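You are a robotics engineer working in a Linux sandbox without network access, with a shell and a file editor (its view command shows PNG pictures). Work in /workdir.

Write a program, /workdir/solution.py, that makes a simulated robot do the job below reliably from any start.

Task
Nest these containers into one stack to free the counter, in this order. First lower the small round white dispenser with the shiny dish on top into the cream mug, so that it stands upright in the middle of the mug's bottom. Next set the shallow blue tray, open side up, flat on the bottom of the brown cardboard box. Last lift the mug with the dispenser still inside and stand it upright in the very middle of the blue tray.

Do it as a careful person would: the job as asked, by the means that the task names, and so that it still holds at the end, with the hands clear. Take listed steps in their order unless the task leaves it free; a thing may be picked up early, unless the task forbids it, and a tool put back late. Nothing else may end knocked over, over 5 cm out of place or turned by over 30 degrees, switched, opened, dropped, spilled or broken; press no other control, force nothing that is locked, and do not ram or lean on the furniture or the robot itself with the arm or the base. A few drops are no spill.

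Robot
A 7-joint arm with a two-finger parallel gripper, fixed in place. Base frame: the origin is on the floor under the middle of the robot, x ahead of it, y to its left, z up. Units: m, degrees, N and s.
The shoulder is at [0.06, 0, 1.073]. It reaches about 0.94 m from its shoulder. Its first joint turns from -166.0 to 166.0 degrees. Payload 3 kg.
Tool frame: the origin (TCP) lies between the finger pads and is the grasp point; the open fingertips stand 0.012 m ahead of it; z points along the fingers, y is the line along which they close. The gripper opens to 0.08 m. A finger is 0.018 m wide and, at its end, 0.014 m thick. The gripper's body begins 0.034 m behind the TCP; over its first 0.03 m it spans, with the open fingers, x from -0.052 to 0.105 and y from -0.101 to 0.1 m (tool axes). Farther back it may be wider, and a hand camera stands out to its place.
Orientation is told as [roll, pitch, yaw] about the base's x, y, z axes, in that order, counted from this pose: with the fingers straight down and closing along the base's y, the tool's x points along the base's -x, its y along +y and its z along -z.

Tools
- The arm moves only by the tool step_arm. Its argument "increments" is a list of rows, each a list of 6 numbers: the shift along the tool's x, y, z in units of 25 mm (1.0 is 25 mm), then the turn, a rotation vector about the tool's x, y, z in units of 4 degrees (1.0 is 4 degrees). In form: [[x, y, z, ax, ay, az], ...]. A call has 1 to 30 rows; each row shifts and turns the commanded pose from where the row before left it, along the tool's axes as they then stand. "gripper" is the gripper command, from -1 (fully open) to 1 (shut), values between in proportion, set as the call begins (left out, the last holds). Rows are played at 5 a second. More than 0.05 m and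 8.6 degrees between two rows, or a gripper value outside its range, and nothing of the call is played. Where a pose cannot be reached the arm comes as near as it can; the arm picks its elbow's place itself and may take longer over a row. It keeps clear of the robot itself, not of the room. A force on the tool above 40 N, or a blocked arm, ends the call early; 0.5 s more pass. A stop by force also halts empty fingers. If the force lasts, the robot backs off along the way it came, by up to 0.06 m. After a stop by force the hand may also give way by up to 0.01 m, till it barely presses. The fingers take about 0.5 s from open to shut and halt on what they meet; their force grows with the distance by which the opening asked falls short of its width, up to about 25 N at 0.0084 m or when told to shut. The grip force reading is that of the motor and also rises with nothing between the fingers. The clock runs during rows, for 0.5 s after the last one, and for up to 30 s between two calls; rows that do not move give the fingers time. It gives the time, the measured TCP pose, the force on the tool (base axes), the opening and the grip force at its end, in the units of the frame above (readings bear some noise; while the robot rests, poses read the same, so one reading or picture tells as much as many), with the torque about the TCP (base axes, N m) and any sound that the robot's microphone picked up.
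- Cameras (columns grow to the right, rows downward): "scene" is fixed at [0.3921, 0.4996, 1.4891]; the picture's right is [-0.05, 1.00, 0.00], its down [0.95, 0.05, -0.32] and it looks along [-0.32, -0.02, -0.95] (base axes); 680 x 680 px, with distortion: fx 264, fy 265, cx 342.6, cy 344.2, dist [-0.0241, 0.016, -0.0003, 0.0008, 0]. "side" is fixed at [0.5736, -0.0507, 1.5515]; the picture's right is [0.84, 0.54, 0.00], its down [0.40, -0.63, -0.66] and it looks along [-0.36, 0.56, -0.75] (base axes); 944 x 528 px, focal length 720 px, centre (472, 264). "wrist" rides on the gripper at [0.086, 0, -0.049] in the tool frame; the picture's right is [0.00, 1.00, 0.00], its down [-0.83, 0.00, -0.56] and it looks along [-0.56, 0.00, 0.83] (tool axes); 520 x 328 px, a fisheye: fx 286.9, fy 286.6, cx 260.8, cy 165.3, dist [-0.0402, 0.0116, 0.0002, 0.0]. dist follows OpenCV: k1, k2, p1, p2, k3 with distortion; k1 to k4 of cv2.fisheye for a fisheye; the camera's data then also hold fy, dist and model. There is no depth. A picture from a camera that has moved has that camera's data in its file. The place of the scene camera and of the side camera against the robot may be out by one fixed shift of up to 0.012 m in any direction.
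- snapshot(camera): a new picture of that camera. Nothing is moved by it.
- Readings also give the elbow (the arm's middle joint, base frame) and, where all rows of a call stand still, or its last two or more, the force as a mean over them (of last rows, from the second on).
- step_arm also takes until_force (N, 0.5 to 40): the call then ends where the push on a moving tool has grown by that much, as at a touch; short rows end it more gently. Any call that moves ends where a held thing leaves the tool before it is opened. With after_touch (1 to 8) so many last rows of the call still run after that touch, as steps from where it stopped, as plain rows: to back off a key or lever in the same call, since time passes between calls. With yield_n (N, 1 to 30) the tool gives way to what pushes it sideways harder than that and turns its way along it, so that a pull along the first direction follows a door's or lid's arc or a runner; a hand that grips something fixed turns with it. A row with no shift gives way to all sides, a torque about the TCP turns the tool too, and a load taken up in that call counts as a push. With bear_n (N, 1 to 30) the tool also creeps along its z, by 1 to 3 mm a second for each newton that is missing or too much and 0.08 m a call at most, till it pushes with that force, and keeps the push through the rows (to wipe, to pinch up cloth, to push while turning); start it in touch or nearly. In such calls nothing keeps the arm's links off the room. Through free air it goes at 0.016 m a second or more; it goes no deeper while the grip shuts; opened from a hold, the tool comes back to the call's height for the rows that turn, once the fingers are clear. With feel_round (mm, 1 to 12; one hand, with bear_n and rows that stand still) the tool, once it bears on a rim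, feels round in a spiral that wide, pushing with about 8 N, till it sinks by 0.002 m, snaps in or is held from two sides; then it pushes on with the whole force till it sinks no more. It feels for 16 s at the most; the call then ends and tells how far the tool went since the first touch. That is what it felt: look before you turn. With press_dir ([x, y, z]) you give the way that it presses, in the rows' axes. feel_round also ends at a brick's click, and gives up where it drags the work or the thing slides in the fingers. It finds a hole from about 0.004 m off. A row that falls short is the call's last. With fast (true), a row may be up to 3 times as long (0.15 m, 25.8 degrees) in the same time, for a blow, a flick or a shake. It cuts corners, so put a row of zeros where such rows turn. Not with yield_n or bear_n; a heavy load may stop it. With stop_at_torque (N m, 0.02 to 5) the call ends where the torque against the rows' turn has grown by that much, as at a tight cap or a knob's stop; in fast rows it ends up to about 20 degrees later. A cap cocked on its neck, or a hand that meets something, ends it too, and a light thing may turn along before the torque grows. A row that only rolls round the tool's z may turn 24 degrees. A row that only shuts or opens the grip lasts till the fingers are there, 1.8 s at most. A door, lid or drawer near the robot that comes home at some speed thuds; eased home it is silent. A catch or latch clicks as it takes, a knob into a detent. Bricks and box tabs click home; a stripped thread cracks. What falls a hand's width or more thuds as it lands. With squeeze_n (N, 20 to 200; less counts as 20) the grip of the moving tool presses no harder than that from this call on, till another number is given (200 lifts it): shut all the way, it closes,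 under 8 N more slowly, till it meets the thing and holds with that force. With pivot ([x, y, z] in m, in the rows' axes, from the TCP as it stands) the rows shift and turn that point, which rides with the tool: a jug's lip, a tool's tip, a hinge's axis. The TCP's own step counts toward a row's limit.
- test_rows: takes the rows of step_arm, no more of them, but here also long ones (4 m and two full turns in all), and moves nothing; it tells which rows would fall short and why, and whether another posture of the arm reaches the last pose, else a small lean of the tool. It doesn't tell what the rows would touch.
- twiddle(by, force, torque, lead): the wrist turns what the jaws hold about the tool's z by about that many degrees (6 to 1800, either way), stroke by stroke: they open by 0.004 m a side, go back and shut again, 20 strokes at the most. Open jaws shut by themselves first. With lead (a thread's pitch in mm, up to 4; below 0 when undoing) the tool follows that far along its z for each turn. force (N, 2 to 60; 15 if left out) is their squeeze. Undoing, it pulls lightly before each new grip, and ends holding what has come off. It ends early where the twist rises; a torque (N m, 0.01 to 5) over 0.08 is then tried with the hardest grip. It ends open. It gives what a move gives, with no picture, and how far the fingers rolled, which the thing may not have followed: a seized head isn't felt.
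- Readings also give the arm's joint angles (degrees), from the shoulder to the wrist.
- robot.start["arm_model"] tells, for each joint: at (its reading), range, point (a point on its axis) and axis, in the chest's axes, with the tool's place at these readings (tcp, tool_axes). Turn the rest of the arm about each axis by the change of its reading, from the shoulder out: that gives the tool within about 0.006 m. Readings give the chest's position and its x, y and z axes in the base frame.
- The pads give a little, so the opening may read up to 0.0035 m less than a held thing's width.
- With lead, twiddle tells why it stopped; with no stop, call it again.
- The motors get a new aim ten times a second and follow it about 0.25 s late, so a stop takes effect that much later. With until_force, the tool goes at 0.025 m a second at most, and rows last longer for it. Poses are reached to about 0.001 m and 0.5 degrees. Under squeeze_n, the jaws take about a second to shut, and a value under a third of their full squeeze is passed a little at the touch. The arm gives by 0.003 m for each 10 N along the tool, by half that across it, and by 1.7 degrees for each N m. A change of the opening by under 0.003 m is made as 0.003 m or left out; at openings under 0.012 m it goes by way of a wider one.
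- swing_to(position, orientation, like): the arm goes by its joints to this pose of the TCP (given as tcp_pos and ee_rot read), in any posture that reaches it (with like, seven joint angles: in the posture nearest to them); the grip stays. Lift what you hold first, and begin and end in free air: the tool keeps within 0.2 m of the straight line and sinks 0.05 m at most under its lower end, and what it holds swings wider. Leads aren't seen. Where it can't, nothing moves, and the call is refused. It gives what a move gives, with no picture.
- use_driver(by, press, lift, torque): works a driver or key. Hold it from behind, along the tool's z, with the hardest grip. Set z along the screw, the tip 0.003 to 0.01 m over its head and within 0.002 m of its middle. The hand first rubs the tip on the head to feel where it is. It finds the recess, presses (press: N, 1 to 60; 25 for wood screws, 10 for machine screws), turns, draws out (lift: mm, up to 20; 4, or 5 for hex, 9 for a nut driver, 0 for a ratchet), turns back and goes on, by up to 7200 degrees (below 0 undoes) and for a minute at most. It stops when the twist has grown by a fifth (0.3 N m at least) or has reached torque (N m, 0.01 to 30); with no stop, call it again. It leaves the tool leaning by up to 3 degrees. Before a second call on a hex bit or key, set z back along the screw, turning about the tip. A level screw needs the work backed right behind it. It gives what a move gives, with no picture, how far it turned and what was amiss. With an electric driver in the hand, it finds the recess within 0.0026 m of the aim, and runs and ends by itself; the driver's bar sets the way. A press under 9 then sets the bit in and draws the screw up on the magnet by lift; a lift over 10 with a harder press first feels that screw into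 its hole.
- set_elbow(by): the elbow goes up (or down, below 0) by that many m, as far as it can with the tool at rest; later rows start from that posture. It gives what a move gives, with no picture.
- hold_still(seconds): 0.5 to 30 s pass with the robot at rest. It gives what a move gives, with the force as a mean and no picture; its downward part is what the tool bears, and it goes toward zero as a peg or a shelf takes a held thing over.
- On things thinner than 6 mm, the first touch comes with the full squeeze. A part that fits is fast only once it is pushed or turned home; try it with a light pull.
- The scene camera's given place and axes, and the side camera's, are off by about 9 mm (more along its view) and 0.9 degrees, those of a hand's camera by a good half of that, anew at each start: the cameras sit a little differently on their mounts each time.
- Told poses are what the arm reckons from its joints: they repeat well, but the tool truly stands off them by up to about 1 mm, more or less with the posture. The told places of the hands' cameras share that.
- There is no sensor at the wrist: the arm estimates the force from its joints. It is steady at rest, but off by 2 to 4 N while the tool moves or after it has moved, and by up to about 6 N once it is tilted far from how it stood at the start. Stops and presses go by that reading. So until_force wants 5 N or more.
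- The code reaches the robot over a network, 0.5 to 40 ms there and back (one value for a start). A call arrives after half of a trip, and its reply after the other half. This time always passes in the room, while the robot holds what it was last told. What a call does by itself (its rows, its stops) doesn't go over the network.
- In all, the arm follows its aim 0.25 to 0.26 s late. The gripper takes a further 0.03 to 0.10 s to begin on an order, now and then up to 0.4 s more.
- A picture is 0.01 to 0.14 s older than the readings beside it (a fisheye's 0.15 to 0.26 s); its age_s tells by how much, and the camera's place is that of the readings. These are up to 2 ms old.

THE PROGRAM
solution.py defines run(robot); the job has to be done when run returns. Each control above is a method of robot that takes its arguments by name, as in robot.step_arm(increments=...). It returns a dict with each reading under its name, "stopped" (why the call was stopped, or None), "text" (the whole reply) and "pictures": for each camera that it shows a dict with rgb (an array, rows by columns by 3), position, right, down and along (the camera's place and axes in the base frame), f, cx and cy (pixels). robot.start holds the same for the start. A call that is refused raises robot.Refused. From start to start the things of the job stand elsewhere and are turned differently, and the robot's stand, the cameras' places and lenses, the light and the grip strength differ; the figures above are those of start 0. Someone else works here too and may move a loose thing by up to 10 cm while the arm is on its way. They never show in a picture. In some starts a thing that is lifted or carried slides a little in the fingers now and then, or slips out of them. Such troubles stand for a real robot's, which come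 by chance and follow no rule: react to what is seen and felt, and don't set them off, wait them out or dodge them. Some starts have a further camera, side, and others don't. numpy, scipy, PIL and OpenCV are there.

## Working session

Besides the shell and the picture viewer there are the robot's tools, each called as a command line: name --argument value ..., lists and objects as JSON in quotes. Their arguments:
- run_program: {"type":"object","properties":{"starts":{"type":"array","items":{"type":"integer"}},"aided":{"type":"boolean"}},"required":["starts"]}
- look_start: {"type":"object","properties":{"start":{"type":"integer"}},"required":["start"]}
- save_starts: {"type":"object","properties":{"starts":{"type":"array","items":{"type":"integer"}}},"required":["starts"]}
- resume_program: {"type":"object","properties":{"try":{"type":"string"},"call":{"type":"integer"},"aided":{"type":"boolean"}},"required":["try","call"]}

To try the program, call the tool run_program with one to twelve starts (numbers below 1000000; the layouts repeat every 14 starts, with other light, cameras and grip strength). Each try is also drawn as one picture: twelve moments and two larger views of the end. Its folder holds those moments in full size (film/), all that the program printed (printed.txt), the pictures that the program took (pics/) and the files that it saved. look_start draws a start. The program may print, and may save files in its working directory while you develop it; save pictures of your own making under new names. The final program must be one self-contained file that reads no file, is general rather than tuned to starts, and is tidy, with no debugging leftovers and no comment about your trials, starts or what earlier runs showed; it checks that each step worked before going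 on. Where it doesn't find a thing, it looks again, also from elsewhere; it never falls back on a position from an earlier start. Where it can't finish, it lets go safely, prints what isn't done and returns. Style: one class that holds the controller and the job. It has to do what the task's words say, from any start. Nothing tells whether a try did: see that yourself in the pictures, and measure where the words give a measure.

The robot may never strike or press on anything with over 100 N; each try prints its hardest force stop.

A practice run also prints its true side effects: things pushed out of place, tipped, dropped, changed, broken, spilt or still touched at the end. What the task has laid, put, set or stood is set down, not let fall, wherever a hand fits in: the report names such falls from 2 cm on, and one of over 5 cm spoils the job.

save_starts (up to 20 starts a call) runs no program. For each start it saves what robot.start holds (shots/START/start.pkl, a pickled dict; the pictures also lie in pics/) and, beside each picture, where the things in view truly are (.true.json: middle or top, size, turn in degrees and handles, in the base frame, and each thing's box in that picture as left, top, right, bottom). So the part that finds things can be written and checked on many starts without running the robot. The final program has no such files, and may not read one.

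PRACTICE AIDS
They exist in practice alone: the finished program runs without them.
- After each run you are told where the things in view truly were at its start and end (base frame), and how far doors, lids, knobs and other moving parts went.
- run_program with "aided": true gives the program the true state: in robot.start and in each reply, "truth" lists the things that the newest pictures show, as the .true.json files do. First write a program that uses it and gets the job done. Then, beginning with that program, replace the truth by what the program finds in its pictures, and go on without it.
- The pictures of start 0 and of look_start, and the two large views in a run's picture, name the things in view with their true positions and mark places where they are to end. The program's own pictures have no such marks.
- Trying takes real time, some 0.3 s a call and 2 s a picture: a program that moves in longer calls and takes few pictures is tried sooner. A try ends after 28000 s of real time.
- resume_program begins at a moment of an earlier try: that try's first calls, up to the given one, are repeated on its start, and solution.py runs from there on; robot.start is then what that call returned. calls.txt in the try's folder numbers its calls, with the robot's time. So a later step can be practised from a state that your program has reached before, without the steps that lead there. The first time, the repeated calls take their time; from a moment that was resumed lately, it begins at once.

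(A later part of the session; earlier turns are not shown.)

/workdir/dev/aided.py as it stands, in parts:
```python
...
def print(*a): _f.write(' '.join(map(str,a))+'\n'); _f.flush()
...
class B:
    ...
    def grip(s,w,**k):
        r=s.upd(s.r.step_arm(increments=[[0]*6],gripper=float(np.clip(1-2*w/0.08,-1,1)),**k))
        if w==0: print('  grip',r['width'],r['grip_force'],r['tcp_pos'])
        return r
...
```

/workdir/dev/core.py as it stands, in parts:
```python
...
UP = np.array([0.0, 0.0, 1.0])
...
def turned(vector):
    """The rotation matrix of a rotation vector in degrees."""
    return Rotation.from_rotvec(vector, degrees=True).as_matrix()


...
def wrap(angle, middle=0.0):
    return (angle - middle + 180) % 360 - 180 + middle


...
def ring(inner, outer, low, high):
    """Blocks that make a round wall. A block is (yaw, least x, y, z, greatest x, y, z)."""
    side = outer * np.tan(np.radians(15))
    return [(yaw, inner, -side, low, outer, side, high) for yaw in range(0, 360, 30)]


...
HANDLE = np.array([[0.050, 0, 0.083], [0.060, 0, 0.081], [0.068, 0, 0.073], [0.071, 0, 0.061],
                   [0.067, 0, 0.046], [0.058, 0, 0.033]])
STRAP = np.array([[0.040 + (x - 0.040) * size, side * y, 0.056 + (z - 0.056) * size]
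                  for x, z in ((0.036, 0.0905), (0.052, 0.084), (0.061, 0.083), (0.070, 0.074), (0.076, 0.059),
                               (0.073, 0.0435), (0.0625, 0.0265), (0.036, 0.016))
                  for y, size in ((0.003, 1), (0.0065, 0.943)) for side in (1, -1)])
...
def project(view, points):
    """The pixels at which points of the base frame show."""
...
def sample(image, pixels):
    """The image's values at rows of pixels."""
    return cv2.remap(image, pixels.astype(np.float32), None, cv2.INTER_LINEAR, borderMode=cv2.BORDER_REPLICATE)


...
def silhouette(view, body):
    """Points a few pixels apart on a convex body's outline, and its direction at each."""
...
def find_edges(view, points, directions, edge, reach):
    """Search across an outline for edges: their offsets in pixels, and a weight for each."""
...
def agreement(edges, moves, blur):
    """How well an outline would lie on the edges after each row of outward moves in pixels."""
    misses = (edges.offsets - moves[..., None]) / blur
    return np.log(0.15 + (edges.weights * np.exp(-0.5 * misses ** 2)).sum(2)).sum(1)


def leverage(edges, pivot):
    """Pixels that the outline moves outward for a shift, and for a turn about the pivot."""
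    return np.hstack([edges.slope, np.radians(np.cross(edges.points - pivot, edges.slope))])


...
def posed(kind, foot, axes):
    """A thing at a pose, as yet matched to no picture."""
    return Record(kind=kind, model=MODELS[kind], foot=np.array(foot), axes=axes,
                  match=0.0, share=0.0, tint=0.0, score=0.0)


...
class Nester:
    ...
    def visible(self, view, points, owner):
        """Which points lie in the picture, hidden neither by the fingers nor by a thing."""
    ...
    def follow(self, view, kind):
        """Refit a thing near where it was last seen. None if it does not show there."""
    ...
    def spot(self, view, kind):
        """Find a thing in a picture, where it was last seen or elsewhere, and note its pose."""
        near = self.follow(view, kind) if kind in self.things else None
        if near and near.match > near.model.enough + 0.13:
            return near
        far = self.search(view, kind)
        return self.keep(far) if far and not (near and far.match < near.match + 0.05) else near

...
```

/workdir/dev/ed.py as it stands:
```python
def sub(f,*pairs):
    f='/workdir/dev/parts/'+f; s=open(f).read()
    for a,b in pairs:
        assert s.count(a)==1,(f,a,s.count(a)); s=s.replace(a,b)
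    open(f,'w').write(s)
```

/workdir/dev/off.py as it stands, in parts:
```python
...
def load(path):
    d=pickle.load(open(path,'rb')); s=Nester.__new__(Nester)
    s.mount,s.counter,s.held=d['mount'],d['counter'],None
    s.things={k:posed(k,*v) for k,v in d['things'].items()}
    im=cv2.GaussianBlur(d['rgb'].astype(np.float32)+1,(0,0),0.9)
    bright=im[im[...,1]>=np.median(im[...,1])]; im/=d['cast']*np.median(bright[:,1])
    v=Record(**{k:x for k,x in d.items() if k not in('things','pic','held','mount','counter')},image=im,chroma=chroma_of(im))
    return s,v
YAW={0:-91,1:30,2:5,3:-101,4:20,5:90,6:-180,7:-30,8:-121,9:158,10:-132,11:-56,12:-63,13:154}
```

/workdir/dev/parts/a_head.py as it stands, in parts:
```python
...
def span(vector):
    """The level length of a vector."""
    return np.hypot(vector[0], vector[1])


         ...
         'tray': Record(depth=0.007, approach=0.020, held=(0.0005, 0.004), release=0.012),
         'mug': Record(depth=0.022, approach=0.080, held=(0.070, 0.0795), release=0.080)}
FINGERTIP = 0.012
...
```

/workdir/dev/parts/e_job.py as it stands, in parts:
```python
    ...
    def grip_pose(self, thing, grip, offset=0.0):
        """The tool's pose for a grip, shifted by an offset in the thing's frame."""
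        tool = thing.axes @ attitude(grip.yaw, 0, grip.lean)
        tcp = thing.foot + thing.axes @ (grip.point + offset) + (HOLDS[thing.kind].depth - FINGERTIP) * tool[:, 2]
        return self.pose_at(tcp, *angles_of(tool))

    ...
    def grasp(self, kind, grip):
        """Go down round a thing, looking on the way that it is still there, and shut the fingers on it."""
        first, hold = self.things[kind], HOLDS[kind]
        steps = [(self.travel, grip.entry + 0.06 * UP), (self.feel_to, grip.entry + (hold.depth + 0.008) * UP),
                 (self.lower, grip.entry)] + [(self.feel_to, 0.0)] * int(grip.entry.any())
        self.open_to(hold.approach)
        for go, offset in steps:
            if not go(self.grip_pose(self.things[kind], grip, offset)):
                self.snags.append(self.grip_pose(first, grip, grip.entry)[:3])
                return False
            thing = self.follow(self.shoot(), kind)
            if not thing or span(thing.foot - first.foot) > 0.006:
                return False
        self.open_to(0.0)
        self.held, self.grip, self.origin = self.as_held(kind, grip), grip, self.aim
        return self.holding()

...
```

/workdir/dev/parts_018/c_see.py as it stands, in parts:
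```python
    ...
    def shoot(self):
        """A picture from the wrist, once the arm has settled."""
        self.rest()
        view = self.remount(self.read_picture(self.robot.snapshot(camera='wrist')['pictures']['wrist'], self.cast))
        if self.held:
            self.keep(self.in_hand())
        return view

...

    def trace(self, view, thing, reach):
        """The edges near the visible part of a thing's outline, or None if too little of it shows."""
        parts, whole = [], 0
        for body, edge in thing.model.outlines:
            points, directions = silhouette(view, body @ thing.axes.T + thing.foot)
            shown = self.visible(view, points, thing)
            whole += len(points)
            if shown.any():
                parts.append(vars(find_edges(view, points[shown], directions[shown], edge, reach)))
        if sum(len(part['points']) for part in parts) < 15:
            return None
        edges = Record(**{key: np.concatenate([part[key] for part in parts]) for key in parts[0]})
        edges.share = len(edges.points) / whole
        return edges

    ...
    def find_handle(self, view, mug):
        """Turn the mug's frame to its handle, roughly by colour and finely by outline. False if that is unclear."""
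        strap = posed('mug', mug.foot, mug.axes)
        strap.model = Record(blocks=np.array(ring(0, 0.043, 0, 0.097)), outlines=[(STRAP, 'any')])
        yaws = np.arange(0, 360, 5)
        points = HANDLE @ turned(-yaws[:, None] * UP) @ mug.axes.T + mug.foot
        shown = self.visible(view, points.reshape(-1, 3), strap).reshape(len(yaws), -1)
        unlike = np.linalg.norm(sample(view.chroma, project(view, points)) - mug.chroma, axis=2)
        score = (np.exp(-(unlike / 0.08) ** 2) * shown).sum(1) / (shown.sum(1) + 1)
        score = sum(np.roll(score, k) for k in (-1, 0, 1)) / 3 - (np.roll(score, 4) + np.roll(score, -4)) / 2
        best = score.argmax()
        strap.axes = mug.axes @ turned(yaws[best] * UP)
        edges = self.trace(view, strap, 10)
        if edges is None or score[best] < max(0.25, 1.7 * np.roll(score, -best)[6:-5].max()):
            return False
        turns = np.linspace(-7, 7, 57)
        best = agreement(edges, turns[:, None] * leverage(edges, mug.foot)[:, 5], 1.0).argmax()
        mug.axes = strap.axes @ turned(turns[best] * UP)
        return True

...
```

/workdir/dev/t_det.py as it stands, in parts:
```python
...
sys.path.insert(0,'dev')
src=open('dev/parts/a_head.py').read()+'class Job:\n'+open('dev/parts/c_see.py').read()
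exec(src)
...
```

run_program --starts '[33,56,57,58,59,60]'

```text
start 33: the program ran to its end; ended at 197 s after 194 calls; force stops 0; side effects: none; picture: runs/019_start33/film.png
truly, at the start (base frame, m): alcohol dispenser middle [0.325, 0.396, 0.784], turned 136.0 degrees; mug middle [0.388, 0.234, 0.797], turned 90.0 degrees; parts tray middle [0.308, 0.632, 0.76], turned 84.0 degrees; box for repaired phones top [0.534, 0.51, 0.752], turned 0.0 degrees
truly, at the end (base frame, m): alcohol dispenser middle [0.535, 0.51, 0.796], turned -130.0 degrees; mug middle [0.516, 0.509, 0.802], turned -176.0 degrees; parts tray middle [0.534, 0.51, 0.762], turned 0.0 degrees; box for repaired phones top [0.534, 0.51, 0.752], turned 0.0 degrees; box for repaired phones middle [0.534, 0.51, 0.78], turned 0.0 degrees; pliers middle [0.593, 0.672, 0.758], turned -15.0 degrees; notebook middle [0.604, 0.32, 0.756], turned 85.0 degrees; insulating tape middle [0.474, 0.81, 0.759], turned 0.0 degrees
truly, parts that move: orange cupboard door turns from 0 (shut) to 100 (open) degrees: 0 at the start, 0 to 0 on the way, 0 at the end
Done: the dispenser stands in the mug, the mug in the tray and the tray in the box.

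start 56: the program ran to its end; ended at 202 s after 201 calls; force stops 0; side effects: none; picture: runs/019_start56/film.png
truly, at the start (base frame, m): alcohol dispenser middle [0.305, 0.304, 0.785], turned 116.0 degrees; mug middle [0.434, 0.294, 0.797], turned -91.0 degrees; parts tray middle [0.416, 0.719, 0.759], turned -91.0 degrees; box for repaired phones top [0.57, 0.472, 0.752], turned 0.0 degrees
truly, at the end (base frame, m): alcohol dispenser middle [0.57, 0.476, 0.796], turned -150.0 degrees; mug middle [0.587, 0.474, 0.802], turned 3.0 degrees; parts tray middle [0.57, 0.473, 0.762], turned 179.0 degrees; box for repaired phones top [0.57, 0.472, 0.752], turned 0.0 degrees; box for repaired phones middle [0.57, 0.472, 0.78], turned 0.0 degrees; pliers middle [0.629, 0.634, 0.758], turned -15.0 degrees; notebook middle [0.64, 0.282, 0.756], turned 85.0 degrees; insulating tape middle [0.51, 0.772, 0.759], turned 0.0 degrees
Done: the dispenser stands in the mug, the mug in the tray and the tray in the box.

start 57: the program ran to its end; ended at 280 s after 268 calls; force stops 0; side effects: none; picture: runs/019_start57/film.png
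truly, at the start (base frame, m): alcohol dispenser middle [0.379, 0.504, 0.784], turned -64.0 degrees; mug middle [0.347, 0.289, 0.797], turned 30.0 degrees; parts tray middle [0.326, 0.789, 0.76], turned -56.0 degrees; box for repaired phones top [0.57, 0.475, 0.752], turned 0.0 degrees
truly, at the end (base frame, m): alcohol dispenser middle [0.571, 0.474, 0.796], turned -107.0 degrees; mug middle [0.588, 0.475, 0.802], turned 2.0 degrees; parts tray middle [0.571, 0.474, 0.762], turned 180.0 degrees; box for repaired phones top [0.57, 0.475, 0.752], turned 0.0 degrees; box for repaired phones middle [0.57, 0.475, 0.78], turned 0.0 degrees; pliers middle [0.629, 0.637, 0.758], turned -15.0 degrees; notebook middle [0.64, 0.285, 0.756], turned 85.0 degrees; insulating tape middle [0.51, 0.775, 0.759], turned 0.0 degrees
Done: the dispenser stands in the mug, the mug in the tray and the tray in the box.

start 58: the program ran to its end; ended at 211 s after 206 calls; force stops 0; side effects: none; picture: runs/019_start58/film.png
truly, at the start (base frame, m): alcohol dispenser middle [0.373, 0.465, 0.784], turned -70.0 degrees; mug middle [0.386, 0.25, 0.797], turned 5.0 degrees; parts tray middle [0.455, 0.746, 0.759], turned -93.0 degrees; box for repaired phones top [0.568, 0.56, 0.752], turned 0.0 degrees
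truly, at the end (base frame, m): alcohol dispenser middle [0.569, 0.564, 0.796], turned -79.0 degrees; mug middle [0.587, 0.565, 0.802], turned 5.0 degrees; parts tray middle [0.569, 0.563, 0.762], turned -178.0 degrees; box for repaired phones top [0.568, 0.56, 0.752], turned 0.0 degrees; box for repaired phones middle [0.568, 0.56, 0.78], turned 0.0 degrees; notebook middle [0.638, 0.37, 0.756], turned 85.0 degrees; pliers middle [0.627, 0.722, 0.758], turned -15.0 degrees; insulating tape middle [0.508, 0.86, 0.759], turned 0.0 degrees
truly, parts that move: orange cupboard door turns from 0 (shut) to 100 (open) degrees: 0 at the start, 0 to 0 on the way, 0 at the end
Done: the dispenser stands in the mug, the mug in the tray and the tray in the box.

start 59: the program ran to its end; ended at 199 s after 199 calls; force stops 0; side effects: none; picture: runs/019_start59/film.png
truly, at the start (base frame, m): alcohol dispenser middle [0.409, 0.553, 0.784], turned 20.0 degrees; mug middle [0.476, 0.33, 0.797], turned -101.0 degrees; parts tray middle [0.364, 0.67, 0.759], turned 114.0 degrees; box for repaired phones top [0.611, 0.51, 0.752], turned 0.0 degrees
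truly, at the end (base frame, m): alcohol dispenser middle [0.614, 0.512, 0.796], turned -68.0 degrees; mug middle [0.595, 0.509, 0.802], turned -178.0 degrees; parts tray middle [0.613, 0.51, 0.762], turned 0.0 degrees; box for repaired phones top [0.611, 0.51, 0.752], turned 0.0 degrees; box for repaired phones middle [0.611, 0.51, 0.78], turned 0.0 degrees; notebook middle [0.681, 0.32, 0.756], turned 85.0 degrees; pliers middle [0.67, 0.672, 0.758], turned -15.0 degrees; insulating tape middle [0.551, 0.81, 0.759], turned 0.0 degrees; cotton bud pot middle [0.73, 0.82, 0.797], turned 0.0 degrees
Done: the dispenser stands in the mug, the mug in the tray and the tray in the box.

start 60: the program ran to its end; ended at 211 s after 203 calls; force stops 0; side effects: none; picture: runs/019_start60/film.png
truly, at the start (base frame, m): alcohol dispenser middle [0.308, 0.507, 0.785], turned -93.0 degrees; mug middle [0.343, 0.275, 0.797], turned 20.0 degrees; parts tray middle [0.388, 0.742, 0.759], turned 140.0 degrees; box for repaired phones top [0.604, 0.51, 0.752], turned 0.0 degrees
truly, at the end (base frame, m): alcohol dispenser middle [0.604, 0.508, 0.796], turned -120.0 degrees; mug middle [0.622, 0.511, 0.802], turned 3.0 degrees; parts tray middle [0.604, 0.51, 0.762], turned 180.0 degrees; box for repaired phones top [0.604, 0.51, 0.752], turned 0.0 degrees; box for repaired phones middle [0.604, 0.51, 0.78], turned 0.0 degrees; pliers middle [0.663, 0.672, 0.758], turned -15.0 degrees; notebook middle [0.674, 0.32, 0.756], turned 85.0 degrees; insulating tape middle [0.544, 0.81, 0.759], turned 0.0 degrees; cotton bud pot middle [0.73, 0.82, 0.797], turned 0.0 degrees
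Done: the dispenser stands in the mug, the mug in the tray and the tray in the box.
```

```bash
cd /workdir && python3 dev/sumlog.py 019; for s in 33 57 59; do awk '/GRIP mug/{f=1} f' runs/019_start$s/log.txt | cut -c1-150 | grep -v '^      d' | head -14; done
```

```text
33 |D b6 z34 ok[-0.9 -1. 6.5] |T b6 z6 ok[-0. -0.1 2.7] |M b23 z6 ok[0.2 0.2 2. ] ok[ 0.8 -1.1 6.5] ok[-0.3 0.4 2.7] ok[0.2 0.2 2. ]
56 |D b7 z34 ok[ 2.6 -1.5 6.5] |T b7 z4 ok[-0.2 0.6 2.7] |M b23 z6 #32nohandle ok[-0. 0.3 2. ] ok[1. 2.3 6.5] ok[-0.3 1.1 2.7] #35nohandle ok[0. 0.4 2. ]
57 #5nohandle #6nohandle #7nohandle #8nohandle |D b5 z33 ok[ 0.5 -1.1 6.5] |T b6 z6 ok[ 1.1 -0.4 2.7] #26nohandle #27nohandle #28nohandle #29nohandle |M #33STOP pick! #35nohandle #36nohandle #37nohandle #38nohandle |M b22 z5 #48nohandle ok[0. 0.2 2. ] ok[ 0.3 -0.6 6.5] ok[ 0.6 -1. 2.7] #51nohandle ok[-0. 0.2 2. ]
58 #6nohandle |D b5 z33 ok[0.4 0.5 6.5] |T b5 z2 ok[0.7 2.4 2.7] #24nohandle |M b24 z6 #34nohandle ok[0.3 0.5 2. ] ok[0.3 0.5 6.5] ok[0.6 2.8 2.7] #37nohandle ok[0.2 0.5 2. ]
59 |D b6 z33 ok[-1.7 0.8 6.5] |T b5 z3 ok[1.7 0.2 2.7] |M b24 z6 ok[0.4 0.4 2. ] ok[1.1 2. 6.5] ok[1.9 0.2 2.7] ok[0.4 0.4 2. ]
60 #5nohandle |D b6 z34 #13nod ok[ 0.4 -1.6 6.5] |T b6 z4 ok[-0.2 0.6 2.7] #23nohandle |M b23 z6 #33nohandle ok[0.2 0.2 2. ] ok[ 0.3 -1.6 6.5] ok[-0.4 -0.2 2.7] #36nohandle ok[0.2 0.4 2. ]
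GRIP mug [0.    0.    0.095] 225 0 [  0.3874   0.2164   0.8357 -45.5      0.       0.    ]
#23 t135 [408.2 195.2 895.2 -45.6   0.    0. ] w 0.0799
   follow mug [387.2 216.2 750.7] yaw 89.5 tilt 0.0 m0.99 s0.96 c0.97
#24 t138 [408.4 195.2 865.3 -45.6   0.    0. ] w 0.0799
   follow mug [387.8 216.  750.7] yaw 89.5 tilt 0.0 m0.98 s0.94 c1.00
   straddled True [0.4088 0.1946 0.8357] [0.4083, 0.1953, 0.8354] [-1.7, 0.7, 0.1] foot None
#25 t151 [408.3 195.3 835.4 -45.6   0.    0. ] w 0.0799
   follow mug [387.6 216.2 750.7] yaw 89.5 tilt 0.0 m0.91 s0.79 c0.96
#26 t154 [387.3 217.  835.4 -45.6   0.    0. ] w 0.0799
   follow mug [387.4 216.2 750.7] yaw 89.5 tilt 0.0 m0.95 s0.55 c0.75
PICK mug True
#27 t157 [387.3 216.7 859.8 -45.6   0.    0. ] w 0.079
   hold True mug [387.3 215.9 775.4] yaw 89.4 tilt 0.2 m0.93 s0.55 c0.70 [-0.5 -0.6 84.4] bite 22.6
LIFT True
GRIP mug [0.    0.    0.095] 22.5 0 [ 0.3321  0.2816  0.8358 52.5     0.      0.    ]
#31 t166 [313.7 258.7 895.2  52.7  -0.2   0.1] w 0.08
   follow mug [332.3 281.3 750.8] yaw 30.0 tilt 0.0 m0.93 s1.00 c0.91
#32 t169 [314.  258.3 865.2  52.8  -0.2   0.1] w 0.08
   follow mug [332.2 281.3 750.8] yaw 30.0 tilt 0.0 m0.95 s1.00 c0.90
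   straddled True [0.314  0.2575 0.8358] [0.3139, 0.2567, 0.8363] [-0.6, 0.9, 0.3] foot None
#33 t182 [313.9 256.7 836.3  52.8  -0.2   0.1] w 0.08
   follow mug [332.4 281.7 750.8] yaw 30.0 tilt 0.0 m0.84 s0.63 c0.82
   MOVE FAILED [ 0.3324  0.2817  0.8358 52.5     0.      0.    ] [ 0.322   0.2692  0.8352 52.8    -0.2     0.1   ] stopped in row 5: the force on the 
PICK mug False
#34 t189 [551.9 456.7 946.1  42.7  10.3  -0.1] w 0.08
   follow box [569.4 476.5 750.8] yaw 0.0 tilt 0.0 m0.99 s1.00 c0.98
   follow tray [570.5 476.2 753.5] yaw 0.2 tilt 0.0 m1.00 s1.00 c1.00
#35 t193 [334.8 282.3 945.9  45.8  20.    0.2] w 0.08
GRIP mug [0.    0.    0.095] 202.5 0 [  0.479    0.3487   0.835  102.       0.       0.    ]
#23 t136 [473.4 378.  894.8 102.3  -0.1  -0.1] w 0.0799
   follow mug [479.2 349.1 750. ] yaw -100.5 tilt 0.0 m0.90 s0.94 c1.00
#24 t139 [473.4 378.4 864.8 102.3  -0.1  -0.1] w 0.0799
   follow mug [479.2 349.2 750. ] yaw -100.5 tilt 0.0 m0.91 s0.94 c0.99
   straddled True [0.473  0.3785 0.835 ] [0.4725, 0.3791, 0.8344] [0.5, -0.2, 1.6] foot None
#25 t153 [472.5 379.1 834.4 102.3  -0.1  -0.1] w 0.0799
   follow mug [478.9 349.4 750. ] yaw -100.5 tilt 0.0 m0.70 s0.78 c0.98
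#26 t156 [478.8 349.7 834.4 102.3  -0.1  -0.1] w 0.0799
   follow mug [479.1 349.2 750. ] yaw -100.5 tilt 0.0 m0.71 s0.55 c0.81
PICK mug True
#27 t160 [478.3 349.  859.1 102.3  -0.1  -0.1] w 0.0781
   hold True mug [478.6 348.1 776. ] yaw -100.2 tilt 0.3 m0.75 s0.54 c0.80 [ 1.1  0.  83.1] bite 23.9
LIFT True
```

```bash
cd /workdir && awk '/GRIP mug/{f=1} f' runs/019_start57/log.txt | cut -c1-330 | grep -v '^      d' | sed -n '9,60p'; grep -n -i 'stopped' runs/019_start57/calls.txt | head; grep -h -A1 'PICK mug True' runs/019_start*/log.txt | grep '^#'
```

```text
   MOVE FAILED [ 0.3324  0.2817  0.8358 52.5     0.      0.    ] [ 0.322   0.2692  0.8352 52.8    -0.2     0.1   ] stopped in row 5: the force on the tool changed by as much as was asked; the commanded pose now lies on the row's line, as far along as the tool got [-1.8, 1.0, -0.7] [87.3, 3.3, -39.8, 160.5, 7.5, 17.0, -12.4]
PICK mug False
#34 t189 [551.9 456.7 946.1  42.7  10.3  -0.1] w 0.08
   follow box [569.4 476.5 750.8] yaw 0.0 tilt 0.0 m0.99 s1.00 c0.98
   follow tray [570.5 476.2 753.5] yaw 0.2 tilt 0.0 m1.00 s1.00 c1.00
#35 t193 [334.8 282.3 945.9  45.8  20.    0.2] w 0.08
   follow mug [331.9 281.5 750.8] yaw 30.0 tilt 0.0 m0.95 s1.00 c0.95
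   handle False 30.0
#36 t196 [ 333.6  258.4 1043.2   90.6   20.3   -0.1] w 0.08
   follow mug [332.4 280.8 750.8] yaw 30.0 tilt 0.0 m0.90 s1.00 c0.95
   handle False 30.0
#37 t199 [334.6 281.5 946.4  45.6  20.4   0. ] w 0.08
   follow mug [332.  281.2 750.8] yaw 30.0 tilt 0.0 m0.96 s1.00 c0.94
   handle False 30.0
#38 t203 [ 310.   280.5 1043.6    0.8   20.     0.1] w 0.08
   follow mug [332.4 281.4 750.8] yaw 30.0 tilt 0.0 m0.99 s1.00 c0.89
   handle False 30.0
#39 t207 [333.7 282.9 946.5  91.1  20.3   0.3] w 0.08
   follow mug [332.1 281.4 750.8] yaw 30.0 tilt 0.0 m0.91 s1.00 c1.00
   handle True 30.5
FAULT mug the mug is not in the tray off [-238.4 -194.8   -2.7] mug [332.6 280.8 750.7] yaw 30.5 tilt 0.5 m0.91 s1.00 c0.99
GRIP mug [0.    0.    0.095] -45 0 [  0.3321   0.2814   0.8358 -14.5      0.       0.    ]
#40 t214 [303.3 288.8 896.3 -14.5  -0.1  -0.2] w 0.08
   follow mug [332.4 281.2 750.8] yaw 30.5 tilt 0.0 m0.92 s1.00 c0.91
#41 t217 [303.6 288.5 865.6 -14.5  -0.1  -0.2] w 0.08
   follow mug [332.4 281.1 750.8] yaw 30.5 tilt 0.0 m0.94 s1.00 c0.90
   straddled True [0.3033 0.2886 0.8358] [0.3033, 0.2884, 0.8356] [-1.2, 0.1, 1.5] foot None
#42 t230 [303.3 288.4 835.6 -14.5   0.   -0.2] w 0.08
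   follow mug [332.3 280.8 750.8] yaw 30.5 tilt 0.0 m0.97 s0.63 c0.80
#43 t233 [332.7 280.5 836.2 -14.5  -0.1  -0.2] w 0.08
   follow mug [333.2 280.8 750.8] yaw 30.5 tilt 0.0 m0.96 s0.74 c0.86
PICK mug True
#44 t237 [332.  279.9 860.1 -14.5  -0.1  -0.3] w 0.0794
   hold True mug [333.  280.  774.6] yaw 30.5 tilt 0.2 m0.94 s0.74 c0.84 [-0.8  0.8 85.5] bite 21.5
LIFT True
#45 t244 [570.6 476.1 913.9 -44.8  -0.1  -0.5] w 0.0794
   hold True mug [570.8 475.6 828.2] yaw 0.2 tilt 0.2 m0.96 s0.74 c0.86 [-0.4  0.6 85.7] bite 21.3
   follow tray [570.5 475.5 753.5] yaw 0.4 tilt 0.0 m1.00 s0.62 c1.00
#46 t249 [569.7 475.1 863.9 -44.8  -0.1  -0.5] w 0.0794
   hold True mug [569.9 474.9 778.4] yaw 0.2 tilt 0.1 m0.96 s0.74 c0.73 [-0.1  0.8 85.5] bite 21.5
   follow tray [570.3 474.9 753.5] yaw 0.3 tilt 0.0 m1.00 s0.62 c1.00
#47 t251 [570.3 475.6 864.7 -41.1   0.5  -0.6] w 0.0794
   hold True mug [569.9 476.  779. ] yaw 3.9 tilt 0.5 m0.93 s0.74 c0.73 [-0.2  0.9 85.7] bite 21.3
   follow tray [570.5 475.6 753.5] yaw 0.4 tilt 0.0 m1.00 s0.62 c1.00
   lowered False [0.5702 0.4755 0.8373] [0.5703, 0.4755, 0.841] [0.3, -0.9, 3.1] foot [0.5708 0.4754 0.7553]
SET True
#48 t272 [551.6 455.8 948.   42.7  10.1   0.2] w 0.08
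   follow box [569.6 476.7 750.8] yaw 0.0 tilt 0.0 m1.00 s0.97 c0.98
   follow tray [570.2 475.7 753.5] yaw -0.3 tilt 0.0 m1.00 s0.57 c1.00
   follow mug [570.2 475.9 755.5] yaw 3.9 tilt 0.0 m1.00 s0.96 c0.78
   handle False 3.9
FAULT mug None off [0.  0.2 2. ] mug [570.  475.5 756.3] yaw 3.9 tilt 0.2 m1.00 s0.96 c0.79
#27 t157 [387.3 216.7 859.8 -45.6   0.    0. ] w 0.079
#28 t163 [433.9 311.7 859.8 -45.9   0.1   0.2] w 0.079
#44 t237 [332.  279.9 860.1 -14.5  -0.1  -0.3] w 0.0794
#30 t171 [369.1 248.7 858.5  50.3   0.1   0. ] w 0.0789
#27 t160 [478.3 349.  859.1 102.3  -0.1  -0.1] w 0.0781
#29 t170 [326.2 269.1 859.8  42.9   0.    0. ] w 0.0782
```

View /workdir/runs/019_start57/film.png

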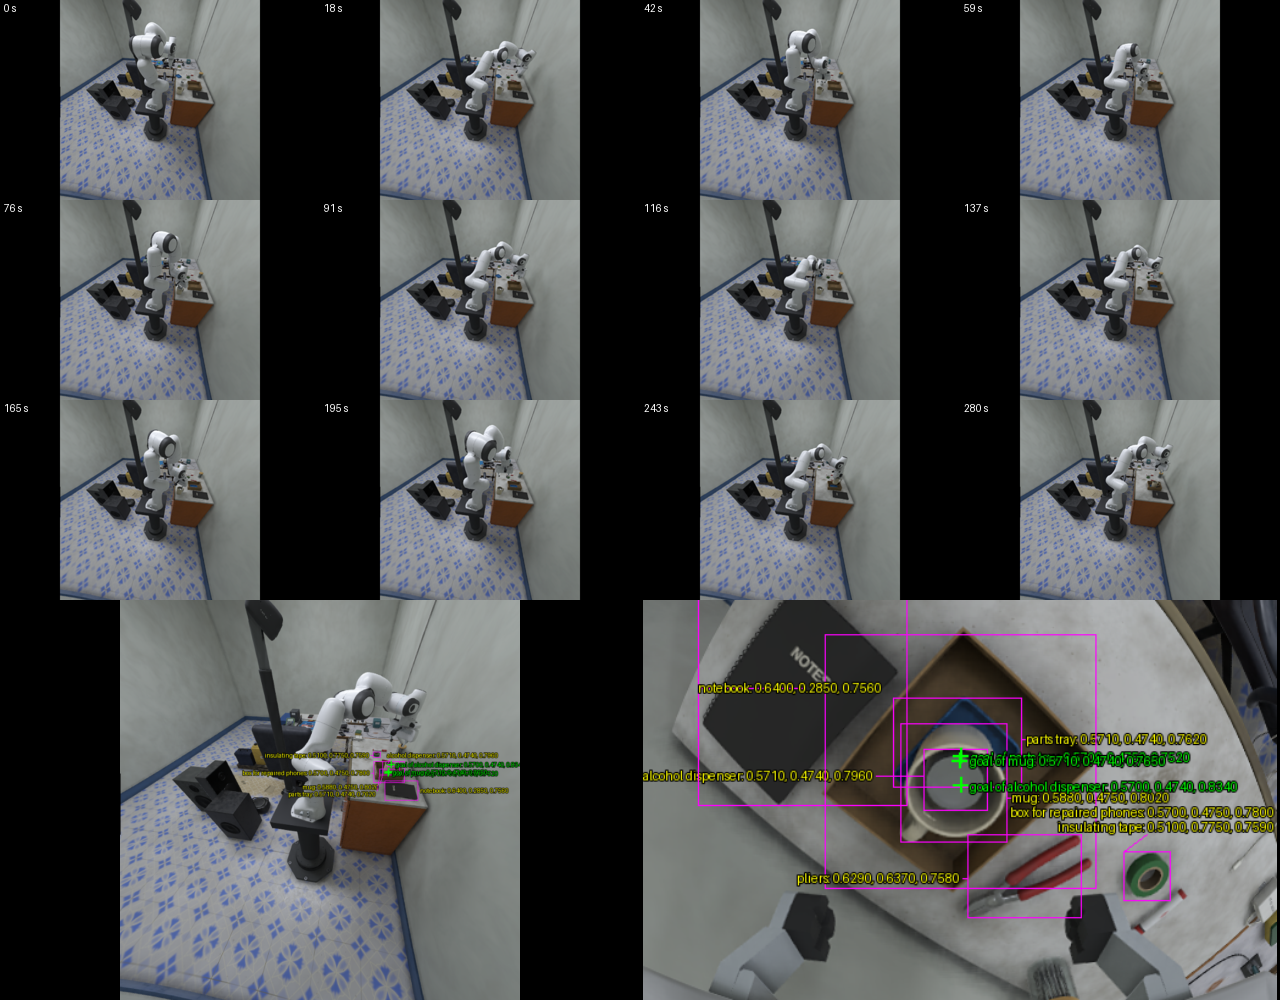

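```bash
cd /workdir && cat dev/off.py dev/t_handle.py | head -70; python3 - <<'E'
import pickle,cv2,numpy as np
ims=[pickle.load(open(f'/workdir/runs/019_start{s}/v{n}.pkl','rb'))['rgb'] for s,n in ((57,35),(57,36),(57,38),(57,39),(59,25),(59,26))]
cv2.imwrite('/workdir/dev/tmp.png',np.vstack([np.hstack(ims[0:2]),np.hstack(ims[2:4]),np.hstack(ims[4:6])])[...,::-1])
E
```

```text
import sys,pickle,glob,json,re; sys.path.insert(0,'dev')
import numpy as np, cv2, core
from core import *
def load(path):
    d=pickle.load(open(path,'rb')); s=Nester.__new__(Nester)
    s.mount,s.counter,s.held=d['mount'],d['counter'],None
    s.things={k:posed(k,*v) for k,v in d['things'].items()}
    im=cv2.GaussianBlur(d['rgb'].astype(np.float32)+1,(0,0),0.9)
    bright=im[im[...,1]>=np.median(im[...,1])]; im/=d['cast']*np.median(bright[:,1])
    v=Record(**{k:x for k,x in d.items() if k not in('things','pic','held','mount','counter')},image=im,chroma=chroma_of(im))
    return s,v
YAW={0:-91,1:30,2:5,3:-101,4:20,5:90,6:-180,7:-30,8:-121,9:158,10:-132,11:-56,12:-63,13:154}
from off import *
cases=[]
for d in sorted(glob.glob('runs/01[13]_start*')+glob.glob('runs/008_start*')):
    n=int(d.split('start')[1]); txt=open(d+'/log.txt').read().split('\n'); cur=None; got=[]
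    for l in txt:
        if l.startswith('#'): cur=int(l.split()[0][1:])
        if l.startswith('GRIP mug'): break
        if l.startswith('   handle'): got.append(cur)
    cases+=[(d,n,k) for k in got[-1:]+got[:1]]
errs=[]
for d,n,k in cases:
    s,v=load('%s/v%02d.pkl'%(d,k)); m=s.spot(v,'mug')
    if m is None: continue
    m.axes=np.eye(3); ok=s.find_handle(v,m); e=wrap(bearing(m.axes[:,0])-YAW[n%14])
    rel=wrap(YAW[n%14]-bearing(m.foot-v.eye))
    errs.append((n%14,round(rel),ok,round(e,1)))
for L in range(14): print(L,[(b,c) if o else 'no' for a,b,o,c in errs if a==L])
e=np.array([x[3] for x in errs if x[2] and abs(x[3])<15]); print(len(e),e.mean(),e.std(),abs(e).max())
```

View /workdir/dev/tmp.png

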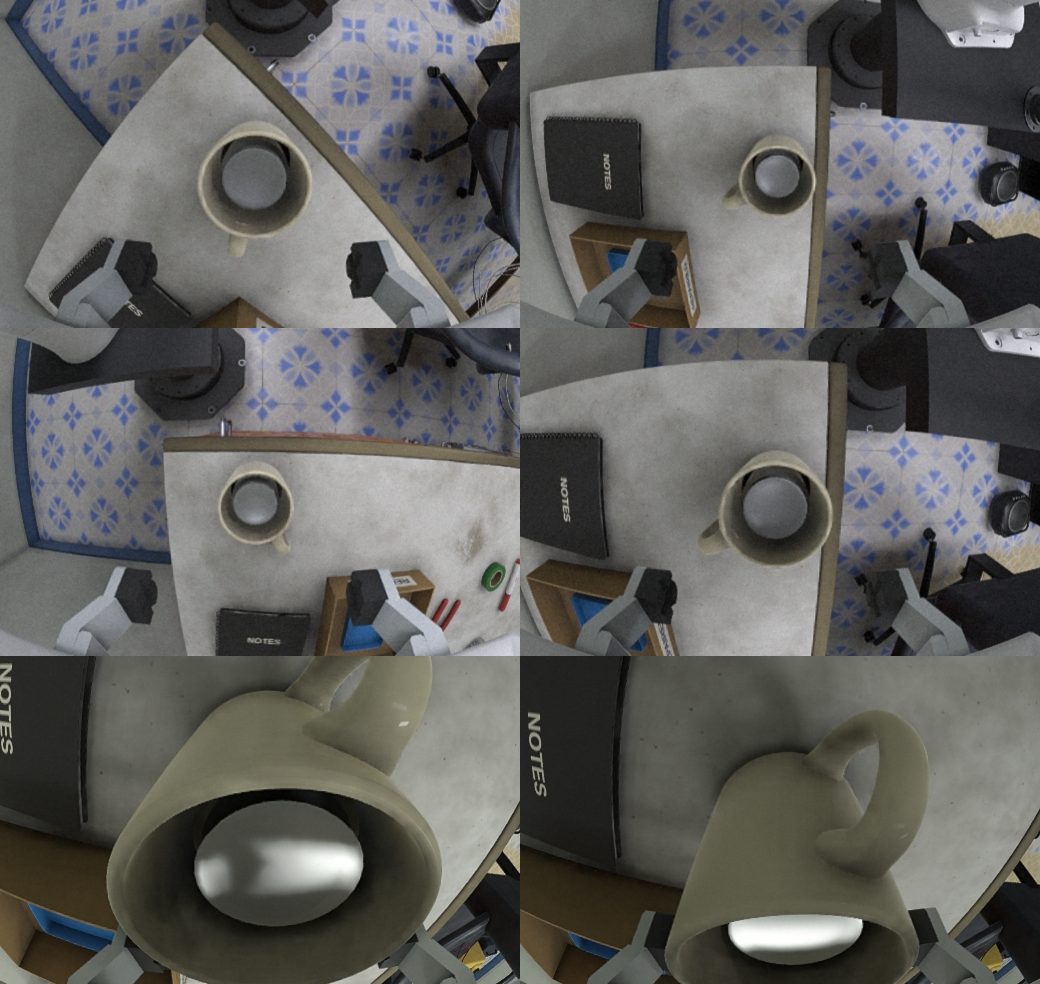

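```bash
cd /workdir && cat > dev/t_h2.py <<'E'
from off import *
import core
src=open('dev/core.py').read()
cases=[]
for d in sorted(glob.glob('runs/01[789]_start*')):
    n=int(d.split('start')[1]); cur=None
    for l in open(d+'/log.txt'):
        if l.startswith('#'): cur=int(l.split()[0][1:])
        if l.startswith('PICK mug True'): break
        if l.startswith('   handle False'): cases.append((d,n,cur))
for d,n,k in cases:
    s,view=load('%s/v%02d.pkl'%(d,k)); mug=s.spot(view,'mug'); self=s
    mug.axes=np.eye(3)
    strap = posed('mug', mug.foot, mug.axes)
    strap.model = Record(blocks=np.array(ring(0, 0.043, 0, 0.097)), outlines=[(STRAP, 'any')])
    yaws = np.arange(0, 360, 5)
    points = HANDLE @ turned(-yaws[:, None] * UP) @ mug.axes.T + mug.foot
    shown = self.visible(view, points.reshape(-1, 3), strap).reshape(len(yaws), -1)
    unlike = np.linalg.norm(sample(view.chroma, project(view, points)) - mug.chroma, axis=2)
    score = (np.exp(-(unlike / 0.08) ** 2) * shown).sum(1) / (shown.sum(1) + 1)
    score = sum(np.roll(score, k) for k in (-1, 0, 1)) / 3 - (np.roll(score, 4) + np.roll(score, -4)) / 2
    best = score.argmax()
    strap.axes = mug.axes @ turned(yaws[best] * UP)
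    p,dirs=silhouette(view,STRAP@strap.axes.T+strap.foot); sh=s.visible(view,p,strap)
    edges=Record(**vars(find_edges(view,p[sh],dirs[sh],'any',10)))
    turns = np.linspace(-7, 7, 57)
    b = agreement(edges, turns[:, None] * leverage(edges, mug.foot)[:, 5], 1.0).argmax()
    print(d[5:],k,'rough err',wrap(yaws[best]-YAW[n%14]),'score %.2f second %.2f'%(score[best],np.roll(score,-best)[6:-5].max()),'pts',sh.sum(),'fine err',wrap(yaws[best]+turns[b]-YAW[n%14]))
E
python3 dev/t_h2.py
```

```text
017_start44 6 rough err 0.0 score 0.71 second 0.17 pts 14 fine err -0.25
017_start44 11 rough err 0.0 score 0.73 second 0.16 pts 14 fine err 0.0
017_start44 12 rough err 0.0 score 0.58 second 0.33 pts 16 fine err 0.75
017_start44 13 rough err 0.0 score 0.72 second 0.18 pts 14 fine err -0.25
017_start44 14 rough err 0.0 score 0.67 second 0.16 pts 10 fine err -0.25
017_start44 32 rough err 0.0 score 0.68 second 0.13 pts 14 fine err -0.25
017_start46 6 rough err 0.0 score 0.65 second 0.12 pts 14 fine err -0.5
017_start46 28 rough err 0.0 score 0.56 second 0.12 pts 14 fine err -1.25
019_start57 5 rough err 0.0 score 0.66 second 0.16 pts 13 fine err -0.25
019_start57 6 rough err 0.0 score 0.70 second 0.30 pts 14 fine err 0.5
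019_start57 7 rough err 0.0 score 0.66 second 0.09 pts 13 fine err 0.0
019_start57 8 rough err 0.0 score 0.64 second 0.15 pts 12 fine err 0.25
019_start57 26 rough err 0.0 score 0.63 second 0.09 pts 13 fine err 0.0
019_start57 27 rough err 0.0 score 0.67 second 0.22 pts 14 fine err 0.5
019_start57 28 rough err 0.0 score 0.64 second 0.09 pts 13 fine err 0.0
019_start57 29 rough err 0.0 score 0.67 second 0.10 pts 12 fine err 0.25
019_start57 35 rough err 0.0 score 0.63 second 0.09 pts 13 fine err 0.25
019_start57 36 rough err 0.0 score 0.69 second 0.24 pts 14 fine err 1.0
019_start57 37 rough err 0.0 score 0.63 second 0.09 pts 13 fine err 0.0
019_start57 38 rough err 0.0 score 0.66 second 0.09 pts 11 fine err 1.0
019_start58 6 rough err 0.0 score 0.68 second 0.17 pts 14 fine err -0.25
019_start58 24 rough err 0.0 score 0.69 second 0.13 pts 14 fine err -0.25
019_start60 5 rough err 0.0 score 0.64 second 0.10 pts 14 fine err -0.5
019_start60 23 rough err 0.0 score 0.62 second 0.11 pts 14 fine err -0.5
```

```bash
cd /workdir && python3 - <<'E'
import sys
sys.path.insert(0,'dev')
from ed import sub
sub('a_head.py',("held=(0.070, 0.0795)","held=(0.070, 0.082)"))
sub('c_see.py',("def trace(self, view, thing, reach):","def trace(self, view, thing, reach, fewest=15):"),
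("for part in parts) < 15:","for part in parts) < fewest:"),
("edges = self.trace(view, strap, 10)","edges = self.trace(view, strap, 10, fewest=8)"))
sub('e_job.py',('''            if not go(self.grip_pose(self.things[kind], grip, offset)):
                self.snags.append(self.grip_pose(first, grip, grip.entry)[:3])
                return False
            thing = self.follow(self.shoot(), kind)
            if not thing or span(thing.foot - first.foot) > 0.006:
                return False
''','''            thing = go(self.grip_pose(self.things[kind], grip, offset)) and self.follow(self.shoot(), kind)
            if not thing or span(thing.foot - first.foot) > 0.006:
                self.snags.append(self.grip_pose(first, grip, grip.entry)[:3])
                return False
'''))
E
sh dev/build.sh
```

```text
1103 solution.py
```

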